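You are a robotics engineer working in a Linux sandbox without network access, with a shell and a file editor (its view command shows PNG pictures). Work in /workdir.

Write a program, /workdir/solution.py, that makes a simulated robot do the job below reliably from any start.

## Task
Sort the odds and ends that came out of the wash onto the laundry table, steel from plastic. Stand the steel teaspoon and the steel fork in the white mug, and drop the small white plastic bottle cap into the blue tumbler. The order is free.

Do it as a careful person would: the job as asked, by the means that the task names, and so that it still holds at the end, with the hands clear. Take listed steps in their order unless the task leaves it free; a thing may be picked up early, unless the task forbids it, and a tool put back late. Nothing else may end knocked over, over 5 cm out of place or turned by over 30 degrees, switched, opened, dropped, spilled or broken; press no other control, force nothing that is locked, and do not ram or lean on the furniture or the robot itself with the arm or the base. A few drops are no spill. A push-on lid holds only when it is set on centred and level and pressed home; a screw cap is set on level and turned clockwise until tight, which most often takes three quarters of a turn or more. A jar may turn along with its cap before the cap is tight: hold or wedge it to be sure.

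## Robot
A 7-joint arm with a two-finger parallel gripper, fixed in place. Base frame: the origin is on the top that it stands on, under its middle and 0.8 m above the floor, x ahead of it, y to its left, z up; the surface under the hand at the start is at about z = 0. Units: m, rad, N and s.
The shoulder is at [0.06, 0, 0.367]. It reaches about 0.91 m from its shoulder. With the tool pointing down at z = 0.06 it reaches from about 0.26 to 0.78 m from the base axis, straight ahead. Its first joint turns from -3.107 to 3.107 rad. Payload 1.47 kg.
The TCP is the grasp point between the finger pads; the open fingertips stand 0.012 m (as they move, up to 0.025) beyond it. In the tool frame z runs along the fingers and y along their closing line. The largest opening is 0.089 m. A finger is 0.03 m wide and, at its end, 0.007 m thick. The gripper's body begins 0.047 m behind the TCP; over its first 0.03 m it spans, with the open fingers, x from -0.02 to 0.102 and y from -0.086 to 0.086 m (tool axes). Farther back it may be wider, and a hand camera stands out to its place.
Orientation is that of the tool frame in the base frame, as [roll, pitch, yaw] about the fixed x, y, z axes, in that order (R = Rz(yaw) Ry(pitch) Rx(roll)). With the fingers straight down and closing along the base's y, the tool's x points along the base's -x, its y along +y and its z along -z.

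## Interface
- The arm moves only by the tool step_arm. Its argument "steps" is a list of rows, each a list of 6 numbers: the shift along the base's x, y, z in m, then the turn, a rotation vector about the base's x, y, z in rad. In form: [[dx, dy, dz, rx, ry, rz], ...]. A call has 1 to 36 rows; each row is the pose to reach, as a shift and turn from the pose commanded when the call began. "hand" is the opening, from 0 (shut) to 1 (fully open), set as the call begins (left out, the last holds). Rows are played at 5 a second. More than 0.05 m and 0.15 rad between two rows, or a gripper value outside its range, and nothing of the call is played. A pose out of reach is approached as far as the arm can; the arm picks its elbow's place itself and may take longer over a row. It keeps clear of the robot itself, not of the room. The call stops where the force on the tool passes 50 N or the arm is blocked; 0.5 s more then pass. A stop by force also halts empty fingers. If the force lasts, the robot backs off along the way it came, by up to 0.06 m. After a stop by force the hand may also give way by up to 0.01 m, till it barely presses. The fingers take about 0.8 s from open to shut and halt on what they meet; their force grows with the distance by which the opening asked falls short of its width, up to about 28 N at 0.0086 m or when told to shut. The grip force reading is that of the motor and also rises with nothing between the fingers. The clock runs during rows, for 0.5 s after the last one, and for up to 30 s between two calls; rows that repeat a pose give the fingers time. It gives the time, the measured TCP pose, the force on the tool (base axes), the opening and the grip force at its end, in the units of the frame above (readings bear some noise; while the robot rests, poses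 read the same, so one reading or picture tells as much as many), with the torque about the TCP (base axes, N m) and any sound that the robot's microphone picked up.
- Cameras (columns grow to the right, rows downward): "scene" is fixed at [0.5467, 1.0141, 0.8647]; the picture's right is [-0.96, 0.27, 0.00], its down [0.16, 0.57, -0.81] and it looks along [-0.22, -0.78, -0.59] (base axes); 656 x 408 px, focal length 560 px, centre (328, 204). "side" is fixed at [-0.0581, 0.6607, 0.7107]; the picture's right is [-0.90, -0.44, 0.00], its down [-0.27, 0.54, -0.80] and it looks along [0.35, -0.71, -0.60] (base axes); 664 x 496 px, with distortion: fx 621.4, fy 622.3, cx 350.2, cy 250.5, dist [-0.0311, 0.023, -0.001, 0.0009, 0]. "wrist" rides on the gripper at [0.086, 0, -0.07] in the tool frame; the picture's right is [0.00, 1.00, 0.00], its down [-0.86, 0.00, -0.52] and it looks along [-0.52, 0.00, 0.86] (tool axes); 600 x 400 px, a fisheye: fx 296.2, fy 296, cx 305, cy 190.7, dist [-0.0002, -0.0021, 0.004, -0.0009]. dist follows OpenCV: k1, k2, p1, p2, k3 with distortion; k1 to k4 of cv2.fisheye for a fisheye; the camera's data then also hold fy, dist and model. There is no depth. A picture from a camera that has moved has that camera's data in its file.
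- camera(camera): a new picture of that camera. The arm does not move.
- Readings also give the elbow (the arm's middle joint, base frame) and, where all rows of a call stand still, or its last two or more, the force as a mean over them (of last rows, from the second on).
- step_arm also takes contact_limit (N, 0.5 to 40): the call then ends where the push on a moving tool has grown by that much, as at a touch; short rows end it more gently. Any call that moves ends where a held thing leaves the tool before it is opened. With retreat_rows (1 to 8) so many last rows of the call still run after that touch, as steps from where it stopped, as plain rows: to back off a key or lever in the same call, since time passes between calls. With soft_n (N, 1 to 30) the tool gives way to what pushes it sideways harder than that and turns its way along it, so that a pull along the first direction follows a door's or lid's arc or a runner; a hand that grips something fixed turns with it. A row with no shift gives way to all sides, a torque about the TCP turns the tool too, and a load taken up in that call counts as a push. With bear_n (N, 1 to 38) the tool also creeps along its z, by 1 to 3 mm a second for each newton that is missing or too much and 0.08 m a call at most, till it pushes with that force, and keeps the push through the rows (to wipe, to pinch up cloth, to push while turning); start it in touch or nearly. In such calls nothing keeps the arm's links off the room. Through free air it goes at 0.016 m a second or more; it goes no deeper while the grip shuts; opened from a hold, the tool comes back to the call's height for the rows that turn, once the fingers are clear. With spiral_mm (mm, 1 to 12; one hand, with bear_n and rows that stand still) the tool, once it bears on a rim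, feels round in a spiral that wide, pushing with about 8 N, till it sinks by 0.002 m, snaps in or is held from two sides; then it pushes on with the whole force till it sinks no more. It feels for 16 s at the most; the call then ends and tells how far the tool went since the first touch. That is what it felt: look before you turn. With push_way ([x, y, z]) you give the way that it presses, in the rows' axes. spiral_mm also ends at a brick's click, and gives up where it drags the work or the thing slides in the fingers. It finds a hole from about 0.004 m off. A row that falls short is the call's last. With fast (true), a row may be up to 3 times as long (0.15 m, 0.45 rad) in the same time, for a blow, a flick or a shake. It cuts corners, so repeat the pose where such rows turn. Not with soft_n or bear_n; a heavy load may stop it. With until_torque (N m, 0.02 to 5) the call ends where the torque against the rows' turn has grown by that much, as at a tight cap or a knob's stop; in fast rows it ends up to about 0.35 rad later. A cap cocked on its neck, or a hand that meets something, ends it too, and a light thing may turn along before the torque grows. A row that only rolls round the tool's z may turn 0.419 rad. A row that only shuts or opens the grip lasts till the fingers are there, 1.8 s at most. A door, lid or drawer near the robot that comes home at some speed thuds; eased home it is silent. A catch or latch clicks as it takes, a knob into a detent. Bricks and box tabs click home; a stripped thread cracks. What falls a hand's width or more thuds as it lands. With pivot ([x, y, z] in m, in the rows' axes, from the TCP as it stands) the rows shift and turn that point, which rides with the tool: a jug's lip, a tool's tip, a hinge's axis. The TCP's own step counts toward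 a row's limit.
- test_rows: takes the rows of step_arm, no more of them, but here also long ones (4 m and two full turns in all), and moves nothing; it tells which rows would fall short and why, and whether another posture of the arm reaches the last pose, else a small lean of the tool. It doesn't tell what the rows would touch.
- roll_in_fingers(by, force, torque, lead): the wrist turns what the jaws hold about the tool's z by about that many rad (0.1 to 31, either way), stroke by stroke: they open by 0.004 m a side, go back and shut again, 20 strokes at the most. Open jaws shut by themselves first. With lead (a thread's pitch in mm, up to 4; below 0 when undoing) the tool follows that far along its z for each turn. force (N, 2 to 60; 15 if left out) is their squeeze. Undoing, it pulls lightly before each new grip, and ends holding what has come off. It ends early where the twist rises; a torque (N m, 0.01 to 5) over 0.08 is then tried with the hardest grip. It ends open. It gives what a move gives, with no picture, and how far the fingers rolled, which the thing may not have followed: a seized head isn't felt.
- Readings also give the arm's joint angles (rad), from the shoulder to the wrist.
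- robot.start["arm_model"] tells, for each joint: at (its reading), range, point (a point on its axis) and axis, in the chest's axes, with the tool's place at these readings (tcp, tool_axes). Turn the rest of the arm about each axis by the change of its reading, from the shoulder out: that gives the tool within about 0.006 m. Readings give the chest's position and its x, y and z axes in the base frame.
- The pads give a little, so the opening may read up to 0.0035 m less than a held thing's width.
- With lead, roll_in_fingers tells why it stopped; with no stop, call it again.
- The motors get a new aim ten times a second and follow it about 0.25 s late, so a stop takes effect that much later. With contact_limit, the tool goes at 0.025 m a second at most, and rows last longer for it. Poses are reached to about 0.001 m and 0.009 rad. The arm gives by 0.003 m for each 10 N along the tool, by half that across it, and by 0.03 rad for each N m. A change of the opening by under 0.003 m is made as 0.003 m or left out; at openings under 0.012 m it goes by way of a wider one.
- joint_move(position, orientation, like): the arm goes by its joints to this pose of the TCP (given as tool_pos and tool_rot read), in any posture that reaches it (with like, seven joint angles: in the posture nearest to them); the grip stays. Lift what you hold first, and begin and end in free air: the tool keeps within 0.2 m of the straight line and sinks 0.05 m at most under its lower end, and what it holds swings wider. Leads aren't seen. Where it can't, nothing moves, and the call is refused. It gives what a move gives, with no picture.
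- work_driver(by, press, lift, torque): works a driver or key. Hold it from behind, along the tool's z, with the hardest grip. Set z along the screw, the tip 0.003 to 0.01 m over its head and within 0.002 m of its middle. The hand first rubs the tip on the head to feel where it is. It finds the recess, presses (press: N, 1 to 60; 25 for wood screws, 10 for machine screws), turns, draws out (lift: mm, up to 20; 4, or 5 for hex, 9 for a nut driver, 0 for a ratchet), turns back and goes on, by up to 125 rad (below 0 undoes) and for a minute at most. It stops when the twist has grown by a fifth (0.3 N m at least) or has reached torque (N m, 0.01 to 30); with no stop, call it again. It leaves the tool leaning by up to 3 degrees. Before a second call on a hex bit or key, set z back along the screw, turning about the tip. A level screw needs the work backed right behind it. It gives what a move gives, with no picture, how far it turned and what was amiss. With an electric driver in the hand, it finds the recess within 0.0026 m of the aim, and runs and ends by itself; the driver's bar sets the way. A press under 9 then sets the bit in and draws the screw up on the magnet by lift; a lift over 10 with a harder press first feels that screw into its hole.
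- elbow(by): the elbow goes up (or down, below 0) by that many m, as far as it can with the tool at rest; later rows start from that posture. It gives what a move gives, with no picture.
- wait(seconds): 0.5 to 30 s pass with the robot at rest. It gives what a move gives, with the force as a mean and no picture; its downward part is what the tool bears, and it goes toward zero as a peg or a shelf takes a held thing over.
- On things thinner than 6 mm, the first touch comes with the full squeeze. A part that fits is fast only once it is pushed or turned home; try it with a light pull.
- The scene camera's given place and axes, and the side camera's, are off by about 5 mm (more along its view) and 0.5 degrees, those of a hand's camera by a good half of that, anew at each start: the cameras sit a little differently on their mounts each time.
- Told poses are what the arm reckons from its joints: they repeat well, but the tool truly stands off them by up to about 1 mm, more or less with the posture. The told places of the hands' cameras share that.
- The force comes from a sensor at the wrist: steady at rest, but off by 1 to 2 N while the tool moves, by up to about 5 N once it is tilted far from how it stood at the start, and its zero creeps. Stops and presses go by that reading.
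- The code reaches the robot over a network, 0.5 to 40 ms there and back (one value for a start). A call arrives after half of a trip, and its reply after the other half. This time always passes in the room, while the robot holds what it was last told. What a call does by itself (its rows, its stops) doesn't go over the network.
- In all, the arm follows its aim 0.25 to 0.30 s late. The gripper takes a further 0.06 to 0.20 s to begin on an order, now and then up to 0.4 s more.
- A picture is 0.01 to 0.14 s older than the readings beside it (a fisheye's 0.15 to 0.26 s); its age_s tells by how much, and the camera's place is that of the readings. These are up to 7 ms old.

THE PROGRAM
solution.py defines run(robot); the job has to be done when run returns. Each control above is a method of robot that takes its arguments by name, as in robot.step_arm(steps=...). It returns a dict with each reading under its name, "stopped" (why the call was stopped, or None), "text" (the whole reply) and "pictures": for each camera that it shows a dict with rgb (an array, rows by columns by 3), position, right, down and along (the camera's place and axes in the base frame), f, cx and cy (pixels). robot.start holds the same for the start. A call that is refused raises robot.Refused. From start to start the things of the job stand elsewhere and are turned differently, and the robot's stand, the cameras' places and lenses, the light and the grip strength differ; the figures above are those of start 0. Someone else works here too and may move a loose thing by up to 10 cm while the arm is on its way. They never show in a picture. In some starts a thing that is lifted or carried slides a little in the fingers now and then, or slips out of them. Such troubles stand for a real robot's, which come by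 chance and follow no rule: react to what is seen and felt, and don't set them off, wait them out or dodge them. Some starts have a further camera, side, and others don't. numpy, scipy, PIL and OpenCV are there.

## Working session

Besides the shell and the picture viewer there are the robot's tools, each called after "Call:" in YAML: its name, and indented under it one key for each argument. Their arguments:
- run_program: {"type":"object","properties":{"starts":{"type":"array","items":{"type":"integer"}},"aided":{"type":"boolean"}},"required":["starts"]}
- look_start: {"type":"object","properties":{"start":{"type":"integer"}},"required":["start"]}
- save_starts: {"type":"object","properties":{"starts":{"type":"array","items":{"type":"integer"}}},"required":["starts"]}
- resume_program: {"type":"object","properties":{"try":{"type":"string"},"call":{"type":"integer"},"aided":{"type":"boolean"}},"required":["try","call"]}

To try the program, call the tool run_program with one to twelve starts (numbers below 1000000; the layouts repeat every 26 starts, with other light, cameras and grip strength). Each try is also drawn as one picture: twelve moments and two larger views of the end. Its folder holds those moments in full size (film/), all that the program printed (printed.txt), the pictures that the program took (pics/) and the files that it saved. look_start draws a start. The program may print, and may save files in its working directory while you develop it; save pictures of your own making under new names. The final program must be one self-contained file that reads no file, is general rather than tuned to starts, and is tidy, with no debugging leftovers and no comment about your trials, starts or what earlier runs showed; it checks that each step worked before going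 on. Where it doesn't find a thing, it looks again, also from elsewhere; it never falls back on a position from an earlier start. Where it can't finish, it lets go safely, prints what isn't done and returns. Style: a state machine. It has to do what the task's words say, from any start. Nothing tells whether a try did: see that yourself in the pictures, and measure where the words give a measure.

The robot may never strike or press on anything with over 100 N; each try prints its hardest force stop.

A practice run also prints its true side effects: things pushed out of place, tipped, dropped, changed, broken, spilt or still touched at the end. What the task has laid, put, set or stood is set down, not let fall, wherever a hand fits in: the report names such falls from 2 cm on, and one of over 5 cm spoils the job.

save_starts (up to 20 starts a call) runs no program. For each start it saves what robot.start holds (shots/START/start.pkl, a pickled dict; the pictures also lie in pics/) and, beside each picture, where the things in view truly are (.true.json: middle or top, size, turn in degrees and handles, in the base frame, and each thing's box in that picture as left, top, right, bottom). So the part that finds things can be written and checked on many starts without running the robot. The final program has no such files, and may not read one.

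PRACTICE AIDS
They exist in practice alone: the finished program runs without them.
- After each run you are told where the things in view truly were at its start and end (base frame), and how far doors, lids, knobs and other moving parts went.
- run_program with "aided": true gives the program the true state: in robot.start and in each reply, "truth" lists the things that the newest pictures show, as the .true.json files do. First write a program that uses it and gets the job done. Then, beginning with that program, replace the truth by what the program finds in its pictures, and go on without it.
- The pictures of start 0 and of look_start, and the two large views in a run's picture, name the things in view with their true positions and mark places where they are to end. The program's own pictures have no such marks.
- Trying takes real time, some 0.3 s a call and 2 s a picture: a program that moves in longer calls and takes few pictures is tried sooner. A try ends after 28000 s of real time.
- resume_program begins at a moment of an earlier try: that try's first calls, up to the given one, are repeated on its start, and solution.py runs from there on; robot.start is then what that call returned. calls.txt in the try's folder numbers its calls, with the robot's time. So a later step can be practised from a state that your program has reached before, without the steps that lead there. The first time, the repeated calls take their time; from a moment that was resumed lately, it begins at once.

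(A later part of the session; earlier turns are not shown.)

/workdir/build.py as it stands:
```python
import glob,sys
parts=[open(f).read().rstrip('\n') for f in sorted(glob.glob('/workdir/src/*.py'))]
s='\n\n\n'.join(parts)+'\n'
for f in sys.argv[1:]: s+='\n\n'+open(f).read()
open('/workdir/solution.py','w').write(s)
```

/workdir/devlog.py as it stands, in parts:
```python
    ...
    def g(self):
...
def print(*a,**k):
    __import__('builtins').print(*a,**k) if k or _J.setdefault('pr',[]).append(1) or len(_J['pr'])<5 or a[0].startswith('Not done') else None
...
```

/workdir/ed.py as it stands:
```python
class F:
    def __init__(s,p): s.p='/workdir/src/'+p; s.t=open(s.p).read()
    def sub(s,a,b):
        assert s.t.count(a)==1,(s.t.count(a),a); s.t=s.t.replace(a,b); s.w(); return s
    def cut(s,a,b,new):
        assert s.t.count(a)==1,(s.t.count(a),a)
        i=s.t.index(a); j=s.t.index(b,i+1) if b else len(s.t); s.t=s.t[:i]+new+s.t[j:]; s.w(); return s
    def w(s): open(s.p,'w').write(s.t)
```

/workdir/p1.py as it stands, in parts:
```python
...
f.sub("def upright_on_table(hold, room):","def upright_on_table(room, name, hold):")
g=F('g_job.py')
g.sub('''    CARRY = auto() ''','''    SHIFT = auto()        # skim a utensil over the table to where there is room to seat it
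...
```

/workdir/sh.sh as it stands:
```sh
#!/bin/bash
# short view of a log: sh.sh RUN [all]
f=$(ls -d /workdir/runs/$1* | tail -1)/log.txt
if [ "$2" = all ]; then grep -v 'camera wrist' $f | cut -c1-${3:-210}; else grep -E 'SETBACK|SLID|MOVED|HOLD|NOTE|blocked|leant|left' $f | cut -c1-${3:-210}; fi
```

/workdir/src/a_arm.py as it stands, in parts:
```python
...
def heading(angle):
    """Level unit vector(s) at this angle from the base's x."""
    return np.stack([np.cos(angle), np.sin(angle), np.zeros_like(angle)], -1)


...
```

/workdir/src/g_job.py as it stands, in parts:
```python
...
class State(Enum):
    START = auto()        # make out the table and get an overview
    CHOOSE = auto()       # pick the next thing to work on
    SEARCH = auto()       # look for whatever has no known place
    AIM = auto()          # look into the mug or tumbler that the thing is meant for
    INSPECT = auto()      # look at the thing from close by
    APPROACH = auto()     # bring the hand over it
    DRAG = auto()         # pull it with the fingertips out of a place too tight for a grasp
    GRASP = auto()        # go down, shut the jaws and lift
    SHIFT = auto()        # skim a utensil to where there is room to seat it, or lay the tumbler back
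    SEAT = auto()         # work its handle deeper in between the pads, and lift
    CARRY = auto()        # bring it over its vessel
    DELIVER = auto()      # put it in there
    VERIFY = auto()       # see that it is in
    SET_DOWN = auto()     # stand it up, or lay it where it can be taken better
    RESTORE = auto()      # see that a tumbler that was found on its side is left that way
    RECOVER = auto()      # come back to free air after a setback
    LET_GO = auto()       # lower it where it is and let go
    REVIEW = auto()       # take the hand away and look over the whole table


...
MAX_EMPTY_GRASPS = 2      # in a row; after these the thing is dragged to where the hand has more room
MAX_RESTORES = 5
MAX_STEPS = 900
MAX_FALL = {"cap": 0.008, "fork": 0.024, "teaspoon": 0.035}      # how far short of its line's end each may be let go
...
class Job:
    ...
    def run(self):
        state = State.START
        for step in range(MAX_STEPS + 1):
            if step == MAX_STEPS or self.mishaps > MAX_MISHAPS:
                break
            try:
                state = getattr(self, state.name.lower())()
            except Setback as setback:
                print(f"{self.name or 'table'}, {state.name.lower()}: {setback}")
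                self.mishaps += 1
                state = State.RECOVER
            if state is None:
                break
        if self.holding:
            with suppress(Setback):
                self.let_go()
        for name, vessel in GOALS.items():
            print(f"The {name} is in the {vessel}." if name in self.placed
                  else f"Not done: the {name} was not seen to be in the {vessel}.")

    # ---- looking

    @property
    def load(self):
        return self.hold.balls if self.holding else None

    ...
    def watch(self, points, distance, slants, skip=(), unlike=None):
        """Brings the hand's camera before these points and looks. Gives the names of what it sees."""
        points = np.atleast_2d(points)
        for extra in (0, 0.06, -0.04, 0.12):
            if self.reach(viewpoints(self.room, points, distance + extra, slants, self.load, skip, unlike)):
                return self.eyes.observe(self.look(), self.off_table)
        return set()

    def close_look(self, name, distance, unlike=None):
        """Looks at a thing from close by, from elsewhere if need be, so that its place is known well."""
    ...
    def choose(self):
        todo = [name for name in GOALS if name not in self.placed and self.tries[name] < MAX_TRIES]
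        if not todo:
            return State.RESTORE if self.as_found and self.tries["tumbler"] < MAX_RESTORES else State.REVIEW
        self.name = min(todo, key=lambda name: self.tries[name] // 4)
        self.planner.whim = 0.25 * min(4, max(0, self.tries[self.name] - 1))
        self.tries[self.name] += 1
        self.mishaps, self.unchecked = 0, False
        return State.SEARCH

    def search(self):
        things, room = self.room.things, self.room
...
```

View /workdir/runs/061_start2005/film.png

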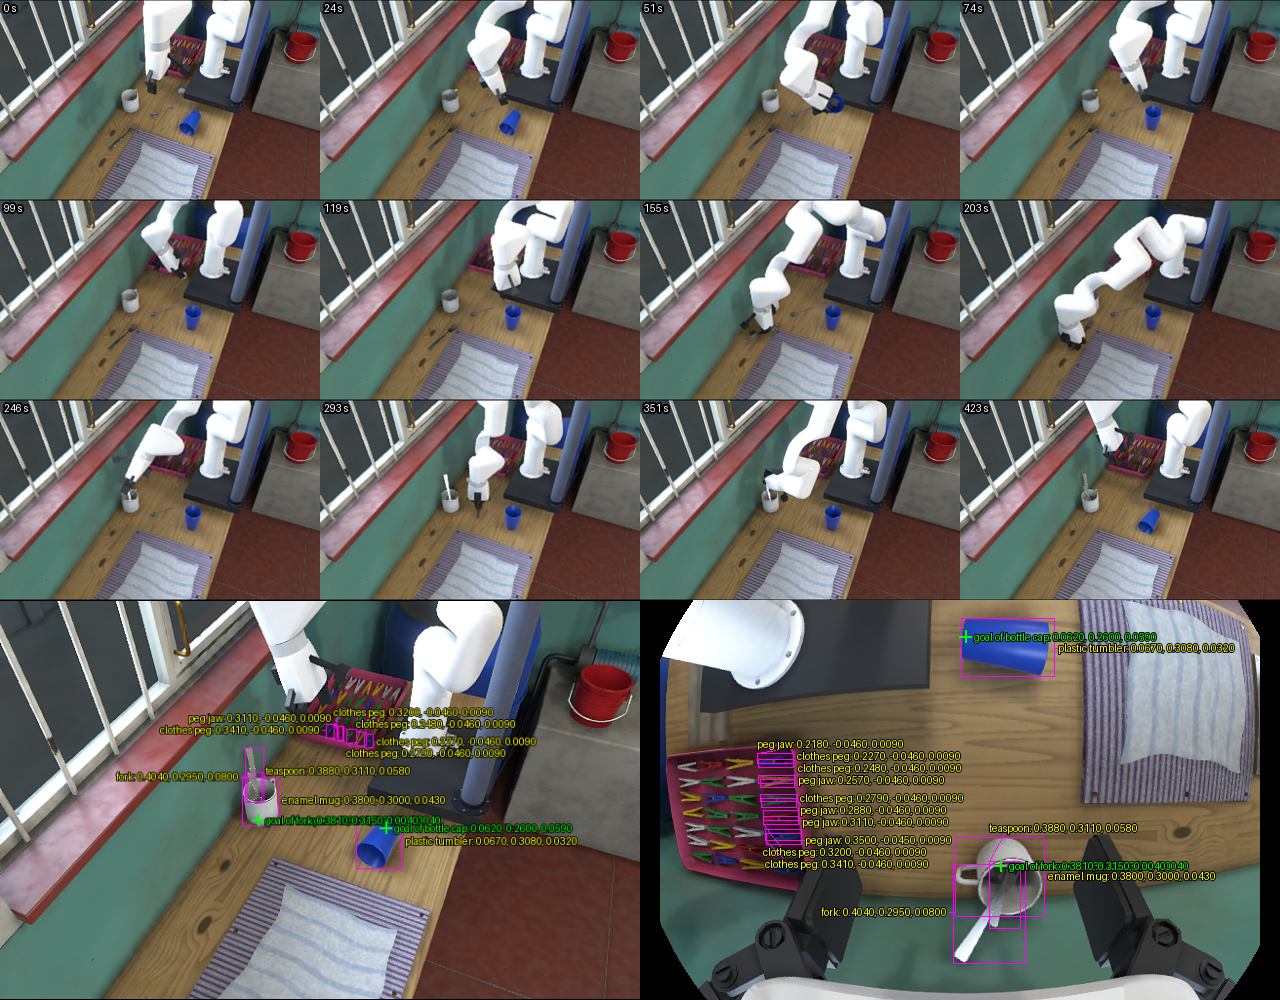

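```bash
cd /workdir; ./sh.sh 061; echo; ./sh.sh 061 all | awk '/STATE restore/{f=1} f' | cut -c1-190; ./sh.sh 061 all | grep -B14 -A16 'could not be shifted' | cut -c1-200; ls runs/061_start2005/film runs/061_start2005/pics | tail -22
```

```text
  24 step_arm  cl= t=45.6 p=[0.0603 0.3266 0.1352] f=[ 0.   0.4 -0.4] m=[-0.03  0.   -0.02] w=0.0699 g=20.3    off=[ 1.7 -1.1  6.1] SLID
   NOTE floor 0.41
  73 step_arm 0.6067415730337079 cl= t=114.6 p=[0.0554 0.3092 0.1536] f=[-0.3  0.2  0.1] m=[-0.03 -0.04  0.  ] w=0.0543 g=0.0    off=[ -7.    0.1 115.6] SLID heard: thud
   NOTE floor 1.09
   HOLD pitch 0A w=0.0170 shift=True spine=[ 0.1025 -0.      0.0228 -0.0825  0.      0.0228]
   NOTE lies True
   MOVED fork [0.328, 0.494, 0.002] -> [0.337, 0.489, 0.002] -120.0 0
SETBACK fork shift it could not be shifted: stopped in row 2: the force on the tool changed by as much as was asked; the commanded pose now lies on the row's line, as far along as the tool got
  104 step_arm  cl=2.5 t=167.8 p=[0.3427 0.4771 0.0296] f=[-0.2 -0.2  0.1] m=[ 0.02 -0.03  0.  ] w=0.0 g=21.1  LEFT  off=[-1.5 -7.9  4.8] SLID
SETBACK fork set_down it slipped out of the fingers
   HOLD pitch 0B w=0.0170 shift=False spine=[-0.018   0.      0.0228  0.167  -0.      0.0228]
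   NOTE lies True
  149 step_arm 0.3707865168539326 cl= t=236.3 p=[0.3932 0.3092 0.1693] f=[0.4 2.3 0. ] m=[-0.13  0.07 -0.37] w=0.0333 g=0.1    off=[  8.6 -10.4  18.6] SLID
   NOTE standing fork 0.60 lean 6 true lean 39 z 0.077 d=[-1.0507 -7.69   20.9384]
   NOTE standing fork 0.58 lean 37 true lean 39 z 0.077 d=[0.055  2.1084 2.6164]
   HOLD pitch 0B w=0.0120 shift=True spine=[-0.07    0.      0.0228  0.06   -0.      0.0228]
   NOTE lies True
   NOTE standing fork 0.54 lean 37 true lean 39 z 0.077 d=[-0.9242  1.2834  2.7109]
   HOLD pitch 0B w=0.0120 shift=False spine=[-0.0274 -0.      0.0128  0.0992 -0.      0.0425]
   NOTE lies True
   MOVED fork [0.398, 0.295, 0.077] -> [0.405, 0.294, 0.082] 127.0 56
  227 step_arm 0.3707865168539326 cl= t=365.4 p=[0.3625 0.3263 0.1122] f=[ 0.4  2.3 -0.3] m=[-0.17  0.03 -0.36] w=0.0328 g=0.1    off=[ 2.4 -0.6 20.9] SLID
   NOTE standing fork 0.30 lean 38 true lean 36 z 0.08 d=[-0.2534  0.9485 -1.5751]
   NOTE standing spoon 0.34 lean 35 true lean 36 z 0.058 d=[-0.2127  1.1629  1.4598]
   MOVED cap [0.053, 0.307, 0.012] -> [0.053, 0.307, 0.03] -129.0 0
  247 step_arm  cl= t=400.0 p=[0.059  0.317  0.0896] f=[ 0.2  0.9 -0.5] m=[-0.07  0.    0.03] w=0.0705 g=20.2    off=[-5.9  0.   5.2] SLID
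   MOVED cap [0.053, 0.307, 0.03] -> [0.055, 0.269, 0.046] 0.0 90
   MOVED cap [0.055, 0.269, 0.046] -> [0.055, 0.269, 0.025] -5.0 90
   MOVED cap [0.055, 0.269, 0.025] -> [0.06, 0.27, 0.021] -180.0 91
  250 step_arm 1.0 cl= t=410.1 p=[0.0605 0.3264 0.0431] f=[-0.1  0.5  0.2] m=[-0.05 -0.03  0.  ] w=0.0889 g=0.2    off=[-3.3  7.3  8.9] SLID

STATE restore teaspoon [776s]
  234 joint_move  cl= t=378.8 p=[0.0363 0.3137 0.2523] f=[0.  0.4 0. ] m=[-0.07  0.01 -0.01] w=0.0328 g=0.1 dq=0.06  
   OBS mug 0.91 e=4 d=1.0 ears2 | *tumb 0.99 e=3 d=2.7 0.2s [-0.7  1.3  6.5 -7.8 -1.5  1.8] wall 0.446 0.0 tray 0.014 0.194
STATE approach tumbler [785s]
  237 step_arm 1.0 cl= t=381.5 p=[0.037  0.3139 0.2522] f=[-0.1  0.3  0.3] m=[-0.05 -0.01 -0.01] w=0.0889 g=0.1   
  238 joint_move  cl= t=385.4 p=[0.072  0.3163 0.222 ] f=[0.1 0.4 0.1] m=[-0.07  0.02 -0.04] w=0.0889 g=0.0 dq=0.02  
  239 joint_move  cl= t=387.2 p=[0.0912 0.3176 0.1923] f=[-0.1  0.7 -0.1] m=[-0.1  -0.02 -0.04] w=0.0889 g=0.1 dq=0.02  
  240 joint_move  cl= t=389.1 p=[0.1029 0.3246 0.1747] f=[0.5 0.5 0.1] m=[-0.07  0.05 -0.08] w=0.0889 g=0.2 dq=0.01  
  241 joint_move  cl= t=390.8 p=[0.036  0.3137 0.1571] f=[ 0.4  0.6 -0.2] m=[-0.07  0.03 -0.04] w=0.0889 g=0.0 dq=0.01  
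  242 joint_move  cl= t=392.2 p=[0.0588 0.3171 0.137 ] f=[ 0.2  0.9 -0.1] m=[-0.08 -0.01  0.04] w=0.0889 g=0.0 dq=0.01  
   OBS mug 0.91 e=4 d=1.0 ears2 | *tumb 1.00 e=2 d=2.0 0.2s [-0.6  1.5  6.4 -7.3 -1.7  1.5] wall 0.446 0.0 tray 0.014 0.195
STATE grasp tumbler [807s]
  245 step_arm  cl=3.5 t=397.2 p=[0.0586 0.317  0.0715] f=[ 0.   0.7 -0.2] m=[-0.06 -0.02  0.05] w=0.0889 g=0.1  TOUCH 
  246 step_arm 0.7142857142857143 cl= t=399.0 p=[0.0585 0.3172 0.0717] f=[-0.1  0.7  0.1] m=[-0.07 -0.02  0.05] w=0.0705 g=20.3   
STATE shift tumbler [819s]
   MOVED cap [0.053, 0.307, 0.012] -> [0.053, 0.307, 0.03] -129.0 0
  247 step_arm  cl= t=400.0 p=[0.059  0.317  0.0896] f=[ 0.2  0.9 -0.5] m=[-0.07  0.    0.03] w=0.0705 g=20.2    off=[-5.9  0.   5.2] SLID
   MOVED cap [0.053, 0.307, 0.03] -> [0.055, 0.269, 0.046] 0.0 90
  248 step_arm  cl=6 t=406.1 p=[0.0605 0.3264 0.0642] f=[-0.3  0.3  0.1] m=[ 0.   -0.06  0.01] w=0.0705 g=20.0    off=[-7.2  0.4  5.5]
   MOVED cap [0.055, 0.269, 0.046] -> [0.055, 0.269, 0.025] -5.0 90
  249 step_arm  cl=2.5 t=408.9 p=[0.0605 0.3265 0.0431] f=[ 0.1  0.5 -0.2] m=[-0.04  0.   -0.02] w=0.0705 g=20.7    off=[-6.9  0.6  6.4]
   MOVED cap [0.055, 0.269, 0.025] -> [0.06, 0.27, 0.021] -180.0 91
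  250 step_arm 1.0 cl= t=410.1 p=[0.0605 0.3264 0.0431] f=[-0.1  0.5  0.2] m=[-0.05 -0.03  0.  ] w=0.0889 g=0.2    off=[-3.3  7.3  8.9] SLID
  252 step_arm  cl= t=413.5 p=[0.0602 0.3259 0.1445] f=[-0.6  0.1  0.1] m=[ 0.   -0.08  0.02] w=0.0889 g=0.0   
STATE choose tumbler [856s]
STATE restore tumbler [856s]
  253 joint_move  cl= t=415.9 p=[0.0896 0.3189 0.1846] f=[ 0.  -0.3 -0.3] m=[ 0.02 -0.03 -0.01] w=0.0889 g=0.1 dq=0.09  
  254 joint_move  cl= t=418.0 p=[0.1132 0.316  0.2262] f=[-0.1  0.1  0. ] m=[-0.01 -0.03  0.02] w=0.0889 g=0.1 dq=0.02  
   OBS mug 0.91 e=4 d=1.0 ears2 | *tumb 0.88 e=3 d=1.5 0.2s [-0.6  1.5  6.4 -7.3 -1.7  1.5] wall 0.446 0.0 tray 0.014 0.194
STATE review tumbler [867s]
  257 joint_move  cl= t=420.8 p=[0.25   0.2597 0.3232] f=[-0.5 -0.2 -0.2] m=[ 0.02 -0.08  0.01] w=0.0889 g=0.0 dq=0.01  
   OBS *mug 0.91 e=4 d=0.8 ears2 | *tumb 0.88 e=3 d=1.6 0.2s [-0.6  1.5  6.4 -7.2 -1.7  1.4] wall 0.446 0.0 tray 0.014 0.192
   OBS *mug 0.91 e=4 d=0.8 ears2 | *tumb 0.88 e=3 d=1.5 3.1s [-0.6  1.5  6.4 -7.3 -1.7  1.5] wall 0.446 0.0 tray 0.013 0.192
  88 joint_move  cl= t=138.4 p=[0.3251 0.4857 0.1436] f=[-0.2  0.   0.3] m=[-0.01 -0.03  0.  ] w=0.0335 g=0.0 dq=0.02  
   OBS *mug 0.90 e=3 d=1.5 ears5 | *fork 0.81 e=3 d=0.7 dy=0 | *teas 0.88 e=4 d=1.2 dy=0 | tumb 1.00 e=3 d=1.9 0.9s [-0.9  1.   6.5 -8.4 -1.   1.7] wall 0.446 0.0 tray 0.013 0.192
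   HOLD pitch 0A w=0.0170 shift=True spine=[ 0.1025 -0.      0.0228 -0.0825  0.      0.0228]
STATE grasp fork [276s]
  91 step_arm  cl=3.5 t=145.8 p=[0.3245 0.4841 0.0317] f=[-0.2  0.  -0.1] m=[-0.02 -0.03  0.01] w=0.0335 g=0.2   
  92 step_arm  cl=2.5 t=147.3 p=[0.3249 0.4853 0.0263] f=[-0.1  0.   0.4] m=[ 0.   -0.01  0.  ] w=0.0335 g=0.0   
  93 step_arm  cl= t=148.7 p=[0.3251 0.4854 0.0254] f=[ 0.  -0.3  0.7] m=[0.   0.02 0.01] w=0.0333 g=0.1   
  94 step_arm  cl= t=150.1 p=[0.3252 0.4854 0.0254] f=[-0.3 -0.8  2.9] m=[-0.04  0.05  0.02] w=0.0335 g=0.2   
   NOTE lies True
   MOVED fork [0.328, 0.494, 0.002] -> [0.337, 0.489, 0.002] -120.0 0
  97 step_arm 0.0 cl= t=152.6 p=[0.3318 0.4809 0.0257] f=[ 6.  -5.8  3.7] m=[-0.13 -0.15  0.59] w=0.0148 g=26.0   
STATE shift fork [298s]
  98 step_arm  cl= t=153.4 p=[0.3326 0.4797 0.0336] f=[ 8.1 -4.6 -1.6] m=[-0.07 -0.29  0.58] w=0.0148 g=25.7    off=[-0.9  0.6 -0.2]
  99 step_arm  cl=6 t=154.8 p=[0.3282 0.4704 0.0382] f=[ 1.  -2.  -0.4] m=[-0.1  -0.1   0.14] w=0.0143 g=26.0  TOUCH  off=[-0.7  0.5 -0.5]
SETBACK fork shift it could not be shifted: stopped in row 2: the force on the tool changed by as much as was asked; the commanded pose now lies on the row's line, as far along as the tool got
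STATE recover fork [305s]
  100 step_arm  cl= t=157.8 p=[0.3239 0.4863 0.1448] f=[-0.3 -0.1 -0.4] m=[ 0.01 -0.04 -0.01] w=0.0143 g=26.3    off=[-0.9  0.4  3. ]
STATE set_down fork [313s]
   ROUTE careful 2 dq=0.6 0.1s
  101 joint_move  cl= t=159.6 p=[0.36   0.4654 0.1573] f=[-0.3  0.4 -0.2] m=[-0.06 -0.04 -0.01] w=0.0143 g=25.9 dq=0.05   off=[-0.6  0.4  2.7]
  102 joint_move  cl= t=160.8 p=[0.3429 0.4779 0.1455] f=[-0.1  0.2 -0.5] m=[-0.04 -0.01  0.  ] w=0.0143 g=25.7 dq=0.06   off=[-0.9 -0.3  2.7]
  103 step_arm  cl=3.5 t=166.0 p=[0.343  0.4772 0.0402] f=[-0.1  0.2  0.4] m=[-0.04  0.    0.  ] w=0.014 g=26.0    off=[-1.1 -0.2  1.3]
  104 step_arm  cl=2.5 t=167.8 p=[0.3427 0.4771 0.0296] f=[-0.2 -0.2  0.1] m=[ 0.02 -0.03  0.  ] w=0.0 g=21.1  LEFT  off=[-1.5 -7.9  4.8] SLID
SETBACK fork set_down it slipped out of the fingers
STATE recover fork [341s]
  105 step_arm  cl= t=170.6 p=[0.343  0.4776 0.1459] f=[-0.3 -0.2  0.3] m=[ 0.03 -0.04  0.01] w=0.0 g=21.0   
STATE choose fork [346s]
STATE search fork [346s]
  106 joint_move  cl= t=172.4 p=[0.3162 0.4411 0.2331] f=[-0.1  0.2  0. ] m=[-0.05  0.02 -0.01] w=0.0 g=21.4 dq=0.01  
   OBS *mug 0.90 e=3 d=1.6 ears5 | teas 0.88 e=4 d=1.2 dy=0 | tumb 1.00 e=3 d=1.9 | *fork 0.85 e=4 d=1.0 dy=-0 1.7s [-0.9  1.   6.5 -8.4 -1.   1.7] wall 0.446 0.0 tray 0.013 0.192
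STATE aim fork [354s]
249_wrist.json
249_wrist.png
251_side.json
251_side.png
255_scene.json
255_scene.png
257_wrist.json
257_wrist.png
259_side.json
259_side.png
266_wrist.json
266_wrist.png
269_wrist.json
269_wrist.png
278_wrist.json
278_wrist.png
291_wrist.json
291_wrist.png
294_wrist.json
294_wrist.png
296_wrist.json
296_wrist.png
```

```bash
cd /workdir && ls runs/061_start2005/film; sed -n 108,122p runs/061_start2005/calls.txt | cut -c1-260; ./sh.sh 058 all | grep -A14 -m1 'HOLD pitch' | cut -c1-190; python - <<'EOF'
import pickle,glob,numpy as np
from lib import *
fs=sorted(glob.glob('/workdir/runs/061_start2005/look_09*.pkl')); print(fs)
d=pickle.load(open(fs[-1],'rb')); print(d['q'],d['tool'],d['room']['angle'],d['room']['wall'])
B=d['balls']; n=heading(d['room']['angle']); g=d['room']['wall']-B[:,:3]@n-B[:,3]; i=np.argsort(g)[:5]; print(B[i],g[i])
import cv2; cv2.imwrite('/workdir/pics/f061.png',d['picture']['rgb'][...,::-1])
EOF
grep -hE 'step_arm 0.0 ' runs/0{43,46,47,48,58,61}*/log.txt | python -c "
import sys,re,numpy as np
F=[np.array(re.search(r'f=\[([^\]]*)\]',l).group(1).split(),float) for l in sys.stdin]
h=np.sort([np.hypot(*f[:2]) for f in F]); print(len(h),h[-12:].round(1),np.median(h))"
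```

```text
00_0s.png
01_24s.png
02_51s.png
03_74s.png
04_99s.png
05_119s.png
06_155s.png
07_203s.png
08_246s.png
09_293s.png
10_351s.png
11_423s.png
108 173.5 s camera
109 177.1 s joint_move
110 178.7 s joint_move
111 179.7 s wait
112 179.8 s camera
113 182.2 s joint_move
114 183.2 s wait
115 183.2 s camera
116 185.5 s step_arm
117 192.7 s joint_move
118 194.7 s joint_move
119 195.7 s wait
120 195.8 s camera
121 202.0 s step_arm
122 203.4 s step_arm
   HOLD pitch 0A w=0.0170 shift=False spine=[ 0.018   0.      0.0228 -0.167  -0.      0.0228]
STATE grasp fork [380s]
  110 step_arm  cl=3.5 t=188.5 p=[0.3484 0.5663 0.0312] f=[ 0.  -0.2  0.4] m=[0.03 0.01 0.01] w=0.0325 g=0.0   
  111 step_arm  cl=2.5 t=189.9 p=[0.3502 0.5668 0.026 ] f=[-0.4 -0.1 -0.1] m=[ 0.01 -0.06  0.  ] w=0.0325 g=0.0   
  112 step_arm  cl= t=191.3 p=[0.3503 0.5669 0.0255] f=[-0.6 -0.1  0. ] m=[ 0.  -0.1  0. ] w=0.0325 g=0.0   
  113 step_arm  cl= t=192.7 p=[0.3504 0.567  0.0255] f=[-0.8 -0.8  2.7] m=[ 0.05 -0.11  0.  ] w=0.0325 g=0.1   
  114 step_arm  cl= t=194.1 p=[0.3504 0.567  0.0255] f=[-0.6 -0.5  2.6] m=[ 0.01 -0.08 -0.01] w=0.0325 g=0.1   
  115 step_arm  cl= t=195.5 p=[0.3505 0.567  0.0255] f=[-1.5 -2.1  4.8] m=[ 0.03 -0.08  0.  ] w=0.0325 g=0.1   
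   NOTE lies True
  118 step_arm 0.0 cl= t=198.4 p=[0.3491 0.568  0.0255] f=[-2.9 -0.3  6.7] m=[0.09 0.04 0.01] w=0.014 g=25.7   
  119 step_arm  cl= t=201.2 p=[0.3502 0.5645 0.1412] f=[-0.2 -0.1 -0.1] m=[ 0.05 -0.04  0.  ] w=0.014 g=25.9    off=[-2.2 -0.1  0.5]
STATE carry fork [417s]
   ROUTE careful 4 dq=2.6 0.5s
  120 joint_move  cl= t=204.0 p=[0.3625 0.6187 0.2139] f=[-0.1  0.3  0. ] m=[-0.04 -0.01  0.  ] w=0.014 g=25.6 dq=0.01   off=[-2.3  0.7  1.3]
  121 joint_move  cl= t=205.3 p=[0.3634 0.6479 0.238 ] f=[-0.1  0.3 -0.6] m=[-0.02 -0.02  0.  ] w=0.014 g=25.4 dq=0.02   off=[-3.   0.4  0.9]
['/workdir/runs/061_start2005/look_090.pkl', '/workdir/runs/061_start2005/look_096.pkl']
[ 1.358  0.822 -0.288  1.841  0.414  0.534 -0.22 ] [[ 0.526  0.851  0.005  0.325]
 [ 0.851 -0.526  0.002  0.485]
 [ 0.004  0.004 -1.     0.025]
 [ 0.     0.     0.     1.   ]] 0.0 0.4460000000000002
[[0.378 0.556 0.106 0.021]
 [0.364 0.564 0.106 0.021]
 [0.352 0.468 0.1   0.027]
 [0.361 0.463 0.081 0.017]
 [0.34  0.476 0.15  0.038]] [0.047 0.061 0.067 0.068 0.068]
96 [2.2 2.2 2.3 2.4 2.4 2.6 2.6 2.6 2.7 2.8 2.9 8.3] 1.067049557908713
```

```bash
cd /workdir && python - <<'EOF'
import cv2,numpy as np
a=cv2.imread('runs/061_start2005/film/06_155s.png'); b=cv2.imread('pics/f061.png')
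print(a.shape,b.shape)
a=cv2.resize(a,None,fx=1.4,fy=1.4); b=cv2.resize(b,(int(b.shape[1]*a.shape[0]/b.shape[0]),a.shape[0]))
cv2.imwrite('pics/f061b.png',np.hstack([a,b]))
EOF
```

```text
(400, 640, 3) (400, 600, 3)
```

View /workdir/pics/f061b.png

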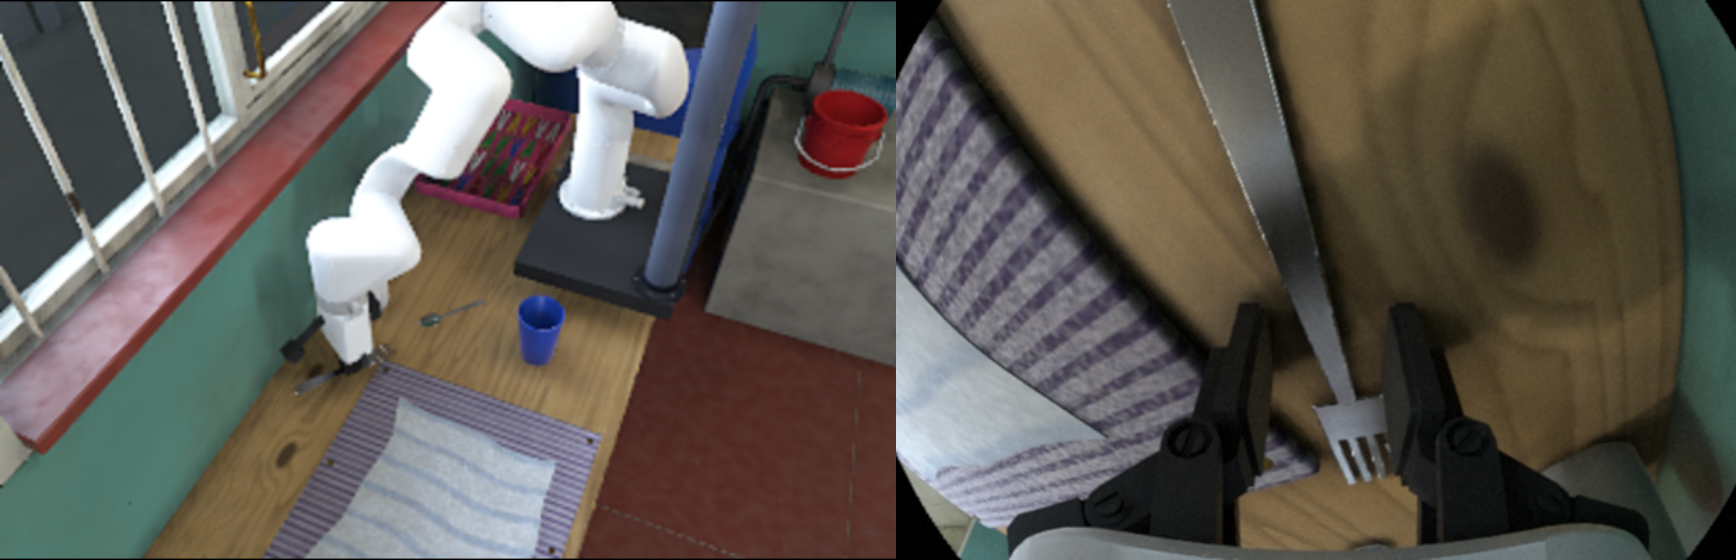

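```bash
cd /workdir && python - <<'EOF'
from ed import F
j=F('g_job.py')
j.sub('''MAX_RESTORES = 5
''','''MAX_RESTORES = 5          # tries to lay the tumbler back
''')
j.sub('''        self.tries[self.name] += 1
        self.close_look(self.name, 0.29)
''','''        self.tries[self.name] += 1
        if self.name not in self.room.things:
            self.watch(self.as_found.middle, 0.33, (0, 15, 30), unlike=self.eyes.views[-1])
        self.close_look(self.name, 0.29)
''')
j.sub('''was not seen to be in the {vessel}.")
''','''was not seen to be in the {vessel}.")
        if self.as_found:
            tumbler = self.room.things.get("tumbler")
            print("The tumbler was found on its side, and has been laid back." if tumbler and tumbler.lying is not None
                  else "Not done: the tumbler was found on its side, and was not seen to lie that way again.")
''')
j.sub("# see that a tumbler that was found on its side is left that way","# see that a tumbler found on its side lies that way again, as nothing may end turned")
EOF
python build.py; awk 'length>120' solution.py; python -m pyflakes solution.py 2>&1 | head; python -c "import solution"; grep -nE 'open\(|pickle|truth|devlog|start [0-9]|run [0-9]' solution.py; wc -l solution.py; cp solution.py old/solution_062.py; rm -rf old/src_062; cp -r src old/src_062; md5sum solution.py
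```

```text
python3.13: No module named pyflakes
2223 solution.py
47e301c31df1126ed4053f2e84c8c212  solution.py
```

Call:
run_program:
  starts: [3017,3018,3019,3020,3021,3022]

```text
start 3017: the program ran to its end; ended at 446 s after 284 calls; force stops 0; side effects: none; picture: runs/062_start3017/film.png
truly, at the start (base frame, m): teaspoon middle [0.388, -0.06, 0.002], turned 69.0 degrees; mug top [0.54, -0.022, 0.004], turned 68.0 degrees; fork middle [0.2, 0.122, 0.002], turned 127.0 degrees; bottle cap middle [0.21, -0.025, 0.008], turned -139.0 degrees; plastic tumbler middle [0.305, 0.137, 0.053], turned -88.0 degrees; enamel mug middle [0.545, -0.008, 0.043], turned 68.0 degrees
truly, at the end (base frame, m): teaspoon middle [0.549, -0.015, 0.057], turned -180.0 degrees; mug top [0.539, -0.022, 0.004], turned 68.0 degrees; fork middle [0.556, -0.037, 0.093], turned 147.0 degrees; bottle cap middle [0.302, 0.133, 0.012], turned -100.0 degrees; plastic tumbler middle [0.305, 0.139, 0.053], turned -89.0 degrees; enamel mug middle [0.545, -0.008, 0.043], turned 68.0 degrees; clothes peg middle [0.128, -0.193, 0.009], turned -132.0 degrees; clothes peg middle [0.143, -0.208, 0.009], turned 48.0 degrees; peg jaw middle [0.15, -0.214, 0.009], turned to -0.0 degrees (shut 0.0, open 18.0); peg jaw middle [0.121, -0.187, 0.009], turned to -0.0 degrees (shut 0.0, open 18.0); clothes peg middle [0.165, -0.23, 0.009], turned 48.0 degrees; peg jaw middle [0.171, -0.236, 0.009], turned to -0.0 degrees (shut 0.0, open 18.0); peg jaw middle [0.187, -0.253, 0.009], turned to -0.0 degrees (shut 0.0, open 18.0); clothes peg middle [0.194, -0.258, 0.009], turned -131.0 degrees; clothes peg middle [0.208, -0.274, 0.009], turned 49.0 degrees; peg jaw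 middle [0.215, -0.28, 0.009], turned to -0.0 degrees (shut 0.0, open 18.0)
truly, parts that move: peg jaw turns from 0 (shut) to 18 (open) degrees: -0 at the start, -0 to -0 on the way, -0 at the end; peg jaw turns from 0 (shut) to 18 (open) degrees: -0 at the start, -0 to -0 on the way, -0 at the end; peg jaw turns from 0 (shut) to 18 (open) degrees: -0 at the start, -0 to -0 on the way, -0 at the end; peg jaw turns from 0 (shut) to 18 (open) degrees: -0 at the start, -0 to -0 on the way, -0 at the end; peg jaw turns from 0 (shut) to 18 (open) degrees: -0 at the start, -0 to -0 on the way, -0 at the end; peg jaw turns from 0 (shut) to 18 (open) degrees: -0 at the start, -0 to -0 on the way, -0 at the end; peg jaw turns from 0 (shut) to 18 (open) degrees: -0 at the start, -0 to -0 on the way, -0 at the end; peg jaw turns from 0 (shut) to 18 (open) degrees: -0 at the start, -0 to -0 on the way, -0 at the end
cap, grasp: the jaws shut to 0.0279 m, not to 0.0340 m
The cap is in the tumbler.
The fork is in the mug.
The teaspoon is in the mug.

start 3018: the program ran to its end; ended at 281 s after 185 calls; force stops 0; side effects: none; picture: runs/062_start3018/film.png
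truly, at the start (base frame, m): teaspoon middle [0.323, -0.124, 0.002], turned -164.0 degrees; fork middle [0.248, 0.006, 0.002], turned -109.0 degrees; bottle cap middle [0.394, -0.197, 0.008], turned -80.0 degrees; plastic tumbler middle [0.174, 0.118, 0.053], turned -119.0 degrees; peg jaw middle [0.121, -0.187, 0.009], turned to -0.0 degrees (shut 0.0, open 18.0); clothes peg middle [0.128, -0.193, 0.009], turned -132.0 degrees; clothes peg middle [0.143, -0.208, 0.009], turned 48.0 degrees; peg jaw middle [0.15, -0.214, 0.009], turned to -0.0 degrees (shut 0.0, open 18.0); clothes peg middle [0.165, -0.23, 0.009], turned 48.0 degrees; enamel mug middle [0.411, 0.05, 0.043], turned 145.0 degrees; peg jaw middle [0.171, -0.236, 0.009], turned to -0.0 degrees (shut 0.0, open 18.0); peg jaw middle [0.187, -0.253, 0.009], turned to -0.0 degrees (shut 0.0, open 18.0); clothes peg middle [0.062, -0.245, 0.009], turned 46.0 degrees; clothes peg middle [0.194, -0.258, 0.009], turned -131.0 degrees; peg jaw middle [0.069, -0.251, 0.009], turned to -0.0 degrees (shut 0.0, open 18.0); clothes peg middle [0.084, -0.267, 0.009], turned 46.0 degrees
truly, at the end (base frame, m): teaspoon middle [0.42, 0.039, 0.061], turned 58.0 degrees; mug top [0.424, 0.042, 0.004], turned 146.0 degrees; fork middle [0.422, 0.013, 0.08], turned 96.0 degrees; bottle cap middle [0.175, 0.113, 0.012], turned -85.0 degrees; plastic tumbler middle [0.173, 0.118, 0.053], turned -119.0 degrees; enamel mug middle [0.411, 0.05, 0.043], turned 146.0 degrees; clothes peg middle [0.128, -0.193, 0.009], turned -132.0 degrees; clothes peg middle [0.143, -0.208, 0.009], turned 48.0 degrees; peg jaw middle [0.15, -0.214, 0.009], turned to -0.0 degrees (shut 0.0, open 18.0); peg jaw middle [0.121, -0.187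, 0.009], turned to -0.0 degrees (shut 0.0, open 18.0); clothes peg middle [0.165, -0.23, 0.009], turned 48.0 degrees; peg jaw middle [0.171, -0.236, 0.009], turned to -0.0 degrees (shut 0.0, open 18.0); peg jaw middle [0.187, -0.253, 0.009], turned to -0.0 degrees (shut 0.0, open 18.0); clothes peg middle [0.194, -0.258, 0.009], turned -131.0 degrees; clothes peg middle [0.208, -0.274, 0.009], turned 49.0 degrees; peg jaw middle [0.215, -0.28, 0.009], turned to -0.0 degrees (shut 0.0, open 18.0)
truly, parts that move: peg jaw turns from 0 (shut) to 18 (open) degrees: -0 at the start, -0 to -0 on the way, -0 at the end; peg jaw turns from 0 (shut) to 18 (open) degrees: -0 at the start, -0 to -0 on the way, -0 at the end; peg jaw turns from 0 (shut) to 18 (open) degrees: -0 at the start, -0 to -0 on the way, -0 at the end; peg jaw turns from 0 (shut) to 18 (open) degrees: -0 at the start, -0 to -0 on the way, -0 at the end; peg jaw turns from 0 (shut) to 18 (open) degrees: -0 at the start, -0 to -0 on the way, -0 at the end; peg jaw turns from 0 (shut) to 18 (open) degrees: -0 at the start, -0 to -0 on the way, -0 at the end; peg jaw turns from 0 (shut) to 18 (open) degrees: -0 at the start, -0 to -0 on the way, -0 at the end; peg jaw turns from 0 (shut) to 18 (open) degrees: -0 at the start, -0 to -0 on the way, -0 at the end
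The cap is in the tumbler.
The fork is in the mug.
The teaspoon is in the mug.

start 3019: the program ran to its end; ended at 723 s after 456 calls; force stops 2, the hardest at 59 N; side effects: none; picture: runs/062_start3019/film.png
truly, at the start (base frame, m): teaspoon middle [0.225, 0.286, 0.002], turned 49.0 degrees; fork middle [0.328, 0.494, 0.002], turned -107.0 degrees; bottle cap middle [0.18, 0.115, 0.008], turned -172.0 degrees; plastic tumbler middle [0.059, 0.315, 0.032], turned 172.0 degrees; clothes peg middle [0.372, -0.046, 0.009], turned 87.0 degrees; peg jaw middle [0.381, -0.046, 0.009], turned to -0.0 degrees (shut 0.0, open 18.0); peg jaw middle [0.404, -0.046, 0.009], turned to -0.0 degrees (shut 0.0, open 18.0); peg jaw middle [0.35, -0.045, 0.009], turned to -0.0 degrees (shut 0.0, open 18.0); clothes peg middle [0.413, -0.046, 0.009], turned -87.0 degrees; clothes peg middle [0.341, -0.046, 0.009], turned 94.0 degrees; clothes peg middle [0.32, -0.046, 0.009], turned -86.0 degrees; peg jaw middle [0.311, -0.046, 0.009], turned to -0.0 degrees (shut 0.0, open 18.0); peg jaw middle [0.288, -0.046, 0.009], turned to -0.0 degrees (shut 0.0, open 18.0); enamel mug middle [0.38, 0.3, 0.043], turned -92.0 degrees; clothes peg middle [0.279, -0.046, 0.009], turned 93.0 degrees; peg jaw middle [0.257, -0.046, 0.009], turned to -0.0 degrees (shut 0.0, open 18.0)
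truly, at the end (base frame, m): teaspoon middle [0.245, 0.42, 0.002], turned -5.0 degrees; fork middle [0.396, 0.339, 0.078], turned -133.0 degrees; plastic tumbler middle [0.058, 0.31, 0.032], turned -2.0 degrees; enamel mug middle [0.38, 0.3, 0.043], turned -92.0 degrees; peg jaw middle [0.257, -0.046, 0.009], turned to -0.0 degrees (shut 0.0, open 18.0); clothes peg middle [0.248, -0.046, 0.009], turned 93.0 degrees; clothes peg middle [0.227, -0.046, 0.009], turned -87.0 degrees; clothes peg middle [0.279, -0.046, 0.009], turned 93.0 degrees; peg jaw middle [0.288, -0.046, 0.009], turned to -0.0 degrees (shut 0.0, open 18.0); peg jaw middle [0.218, -0.046, 0.009], turned to -0.0 degrees (shut 0.0, open 18.0); peg jaw middle [0.311, -0.046, 0.009], turned to -0.0 degrees (shut 0.0, open 18.0); clothes peg middle [0.32, -0.046, 0.009], turned -86.0 degrees; clothes peg middle [0.341, -0.046, 0.009], turned 94.0 degrees; peg jaw middle [0.35, -0.045, 0.009], turned to -0.0 degrees (shut 0.0, open 18.0)
truly, parts that move: peg jaw turns from 0 (shut) to 18 (open) degrees: -0 at the start, -0 to -0 on the way, -0 at the end; peg jaw turns from 0 (shut) to 18 (open) degrees: -0 at the start, -0 to -0 on the way, -0 at the end; peg jaw turns from 0 (shut) to 18 (open) degrees: -0 at the start, -0 to -0 on the way, -0 at the end; peg jaw turns from 0 (shut) to 18 (open) degrees: -0 at the start, -0 to -0 on the way, -0 at the end; peg jaw turns from 0 (shut) to 18 (open) degrees: -0 at the start, -0 to -0 on the way, -0 at the end; peg jaw turns from 0 (shut) to 18 (open) degrees: -0 at the start, -0 to -0 on the way, -0 at the end; peg jaw turns from 0 (shut) to 18 (open) degrees: -0 at the start, -0 to -0 on the way, -0 at the end; peg jaw turns from 0 (shut) to 18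 (open) degrees: -0 at the start, -0 to -0 on the way, -0 at the end
teaspoon, grasp: the jaws shut to 0.0000 m, not to 0.0120 m
teaspoon, grasp: the jaws shut to 0.0000 m, not to 0.0120 m
teaspoon, drag: the hand did not arrive: stopped in row 2: the force on the tool passed its limit at 59 N (the readings are from after the stop); the commanded pose is now the measured one
teaspoon, verify: it is not to be seen in the mug
teaspoon, inspect: the teaspoon is not where it was
teaspoon, grasp: the jaws shut to 0.0000 m, not to 0.0120 m
teaspoon, grasp: the jaws shut to 0.0000 m, not to 0.0120 m
teaspoon, grasp: the jaws shut to 0.0000 m, not to 0.0120 m
The cap is in the tumbler.
The fork is in the mug.
Not done: the teaspoon was not seen to be in the mug.
The tumbler was found on its side, and has been laid back.

start 3020: the program ran to its end; ended at 324 s after 206 calls; force stops 0; side effects: none; picture: runs/062_start3020/film.png
truly, at the start (base frame, m): teaspoon middle [0.251, -0.016, 0.002], turned 49.0 degrees; mug top [0.631, 0.093, 0.004], turned 46.0 degrees; fork middle [0.518, -0.023, 0.002], turned -128.0 degrees; bottle cap middle [0.293, -0.125, 0.008], turned -178.0 degrees; plastic tumbler middle [0.237, 0.129, 0.053], turned 101.0 degrees; laundry window casement middle [0.447, -0.329, 0.692], turned to 0.0 degrees (shut 0.0, open 70.0)
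truly, at the end (base frame, m): teaspoon middle [0.63, 0.097, 0.064], turned 122.0 degrees; mug top [0.631, 0.093, 0.004], turned 47.0 degrees; fork middle [0.656, 0.09, 0.078], turned -179.0 degrees; bottle cap middle [0.236, 0.128, 0.012], turned -133.0 degrees; plastic tumbler middle [0.237, 0.129, 0.053], turned 101.0 degrees; enamel mug middle [0.641, 0.104, 0.043], turned 47.0 degrees
truly, parts that move: laundry window casement turns from 0 (shut) to 70 (open) degrees: 0 at the start, 0 to 0 on the way, 0 at the end; peg jaw turns from 0 (shut) to 18 (open) degrees: -0 at the start, -0 to -0 on the way, -0 at the end; peg jaw turns from 0 (shut) to 18 (open) degrees: -0 at the start, -0 to -0 on the way, -0 at the end; peg jaw turns from 0 (shut) to 18 (open) degrees: -0 at the start, -0 to -0 on the way, -0 at the end; peg jaw turns from 0 (shut) to 18 (open) degrees: -0 at the start, -0 to -0 on the way, -0 at the end; peg jaw turns from 0 (shut) to 18 (open) degrees: -0 at the start, -0 to -0 on the way, -0 at the end; peg jaw turns from 0 (shut) to 18 (open) degrees: -0 at the start, -0 to -0 on the way, -0 at the end; peg jaw turns from 0 (shut) to 18 (open) degrees: -0 at the start, -0 to -0 on the way, -0 at the end
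The cap is in the tumbler.
The fork is in the mug.
The teaspoon is in the mug.

start 3021: the program ran to its end; ended at 409 s after 265 calls; force stops 0; side effects: none; picture: runs/062_start3021/film.png
truly, at the start (base frame, m): teaspoon middle [0.107, -0.213, 0.002], turned -143.0 degrees; mug top [0.281, -0.376, 0.004], turned 96.0 degrees; fork middle [0.324, -0.213, 0.002], turned -125.0 degrees; bottle cap middle [0.229, -0.242, 0.008], turned 134.0 degrees; plastic tumbler middle [0.244, -0.003, 0.053], turned -97.0 degrees; enamel mug middle [0.28, -0.361, 0.043], turned 96.0 degrees
truly, at the end (base frame, m): teaspoon middle [0.283, -0.372, 0.065], turned 93.0 degrees; mug top [0.282, -0.377, 0.004], turned 96.0 degrees; fork middle [0.262, -0.394, 0.078], turned 38.0 degrees; plastic tumbler middle [0.244, -0.003, 0.053], turned -97.0 degrees; enamel mug middle [0.28, -0.362, 0.043], turned 96.0 degrees
truly, parts that move: laundry window casement turns from 0 (shut) to 70 (open) degrees: 0 at the start, 0 to 0 on the way, 0 at the end; peg jaw turns from 0 (shut) to 18 (open) degrees: -0 at the start, -0 to -0 on the way, -0 at the end; peg jaw turns from 0 (shut) to 18 (open) degrees: -0 at the start, -0 to -0 on the way, -0 at the end; peg jaw turns from 0 (shut) to 18 (open) degrees: -0 at the start, -0 to -0 on the way, -0 at the end; peg jaw turns from 0 (shut) to 18 (open) degrees: -0 at the start, -0 to -0 on the way, -0 at the end; peg jaw turns from 0 (shut) to 18 (open) degrees: -0 at the start, -0 to -0 on the way, -0 at the end; peg jaw turns from 0 (shut) to 18 (open) degrees: -0 at the start, -0 to -0 on the way, -0 at the end; peg jaw turns from 0 (shut) to 18 (open) degrees: -0 at the start, -0 to -0 on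 the way, -0 at the end
teaspoon, seat: the hand did not arrive: stopped in row 24: the held thing left the tool; the commanded pose is now the measured one
teaspoon, deliver: it got stuck on its way into the mug
The cap is in the tumbler.
The fork is in the mug.
The teaspoon is in the mug.

start 3022: the program ran to its end; ended at 397 s after 255 calls; force stops 0; side effects: none; picture: runs/062_start3022/film.png
truly, at the start (base frame, m): teaspoon middle [0.178, -0.282, 0.002], turned 66.0 degrees; mug top [0.304, -0.374, 0.004], turned 59.0 degrees; fork middle [0.253, -0.163, 0.002], turned 171.0 degrees; bottle cap middle [0.089, -0.194, 0.008], turned 110.0 degrees; plastic tumbler middle [0.208, -0.039, 0.053], turned 18.0 degrees; enamel mug middle [0.312, -0.361, 0.043], turned 59.0 degrees; laundry window casement middle [0.083, -0.549, 0.692], turned to 0.0 degrees (shut 0.0, open 70.0)
truly, at the end (base frame, m): teaspoon middle [0.298, -0.373, 0.06], turned 24.0 degrees; mug top [0.304, -0.374, 0.004], turned 59.0 degrees; fork middle [0.284, -0.395, 0.079], turned 62.0 degrees; bottle cap middle [0.205, -0.042, 0.012], turned 36.0 degrees; plastic tumbler middle [0.208, -0.039, 0.053], turned 18.0 degrees; enamel mug middle [0.312, -0.361, 0.043], turned 59.0 degrees
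truly, parts that move: laundry window casement turns from 0 (shut) to 70 (open) degrees: 0 at the start, 0 to 0 on the way, 0 at the end; peg jaw turns from 0 (shut) to 18 (open) degrees: -0 at the start, -0 to -0 on the way, -0 at the end; peg jaw turns from 0 (shut) to 18 (open) degrees: -0 at the start, -0 to -0 on the way, -0 at the end; peg jaw turns from 0 (shut) to 18 (open) degrees: -0 at the start, -0 to -0 on the way, -0 at the end; peg jaw turns from 0 (shut) to 18 (open) degrees: -0 at the start, -0 to -0 on the way, -0 at the end; peg jaw turns from 0 (shut) to 18 (open) degrees: -0 at the start, -0 to -0 on the way, -0 at the end; peg jaw turns from 0 (shut) to 18 (open) degrees: -0 at the start, -0 to -0 on the way, -0 at the end; peg jaw turns from 0 (shut) to 18 (open) degrees: -0 at the start, -0 to -0 on the way, -0 at the end
fork, grasp: it has been moved
fork, deliver: it got stuck on its way into the mug
The cap is in the tumbler.
The fork is in the mug.
The teaspoon is in the mug.
```

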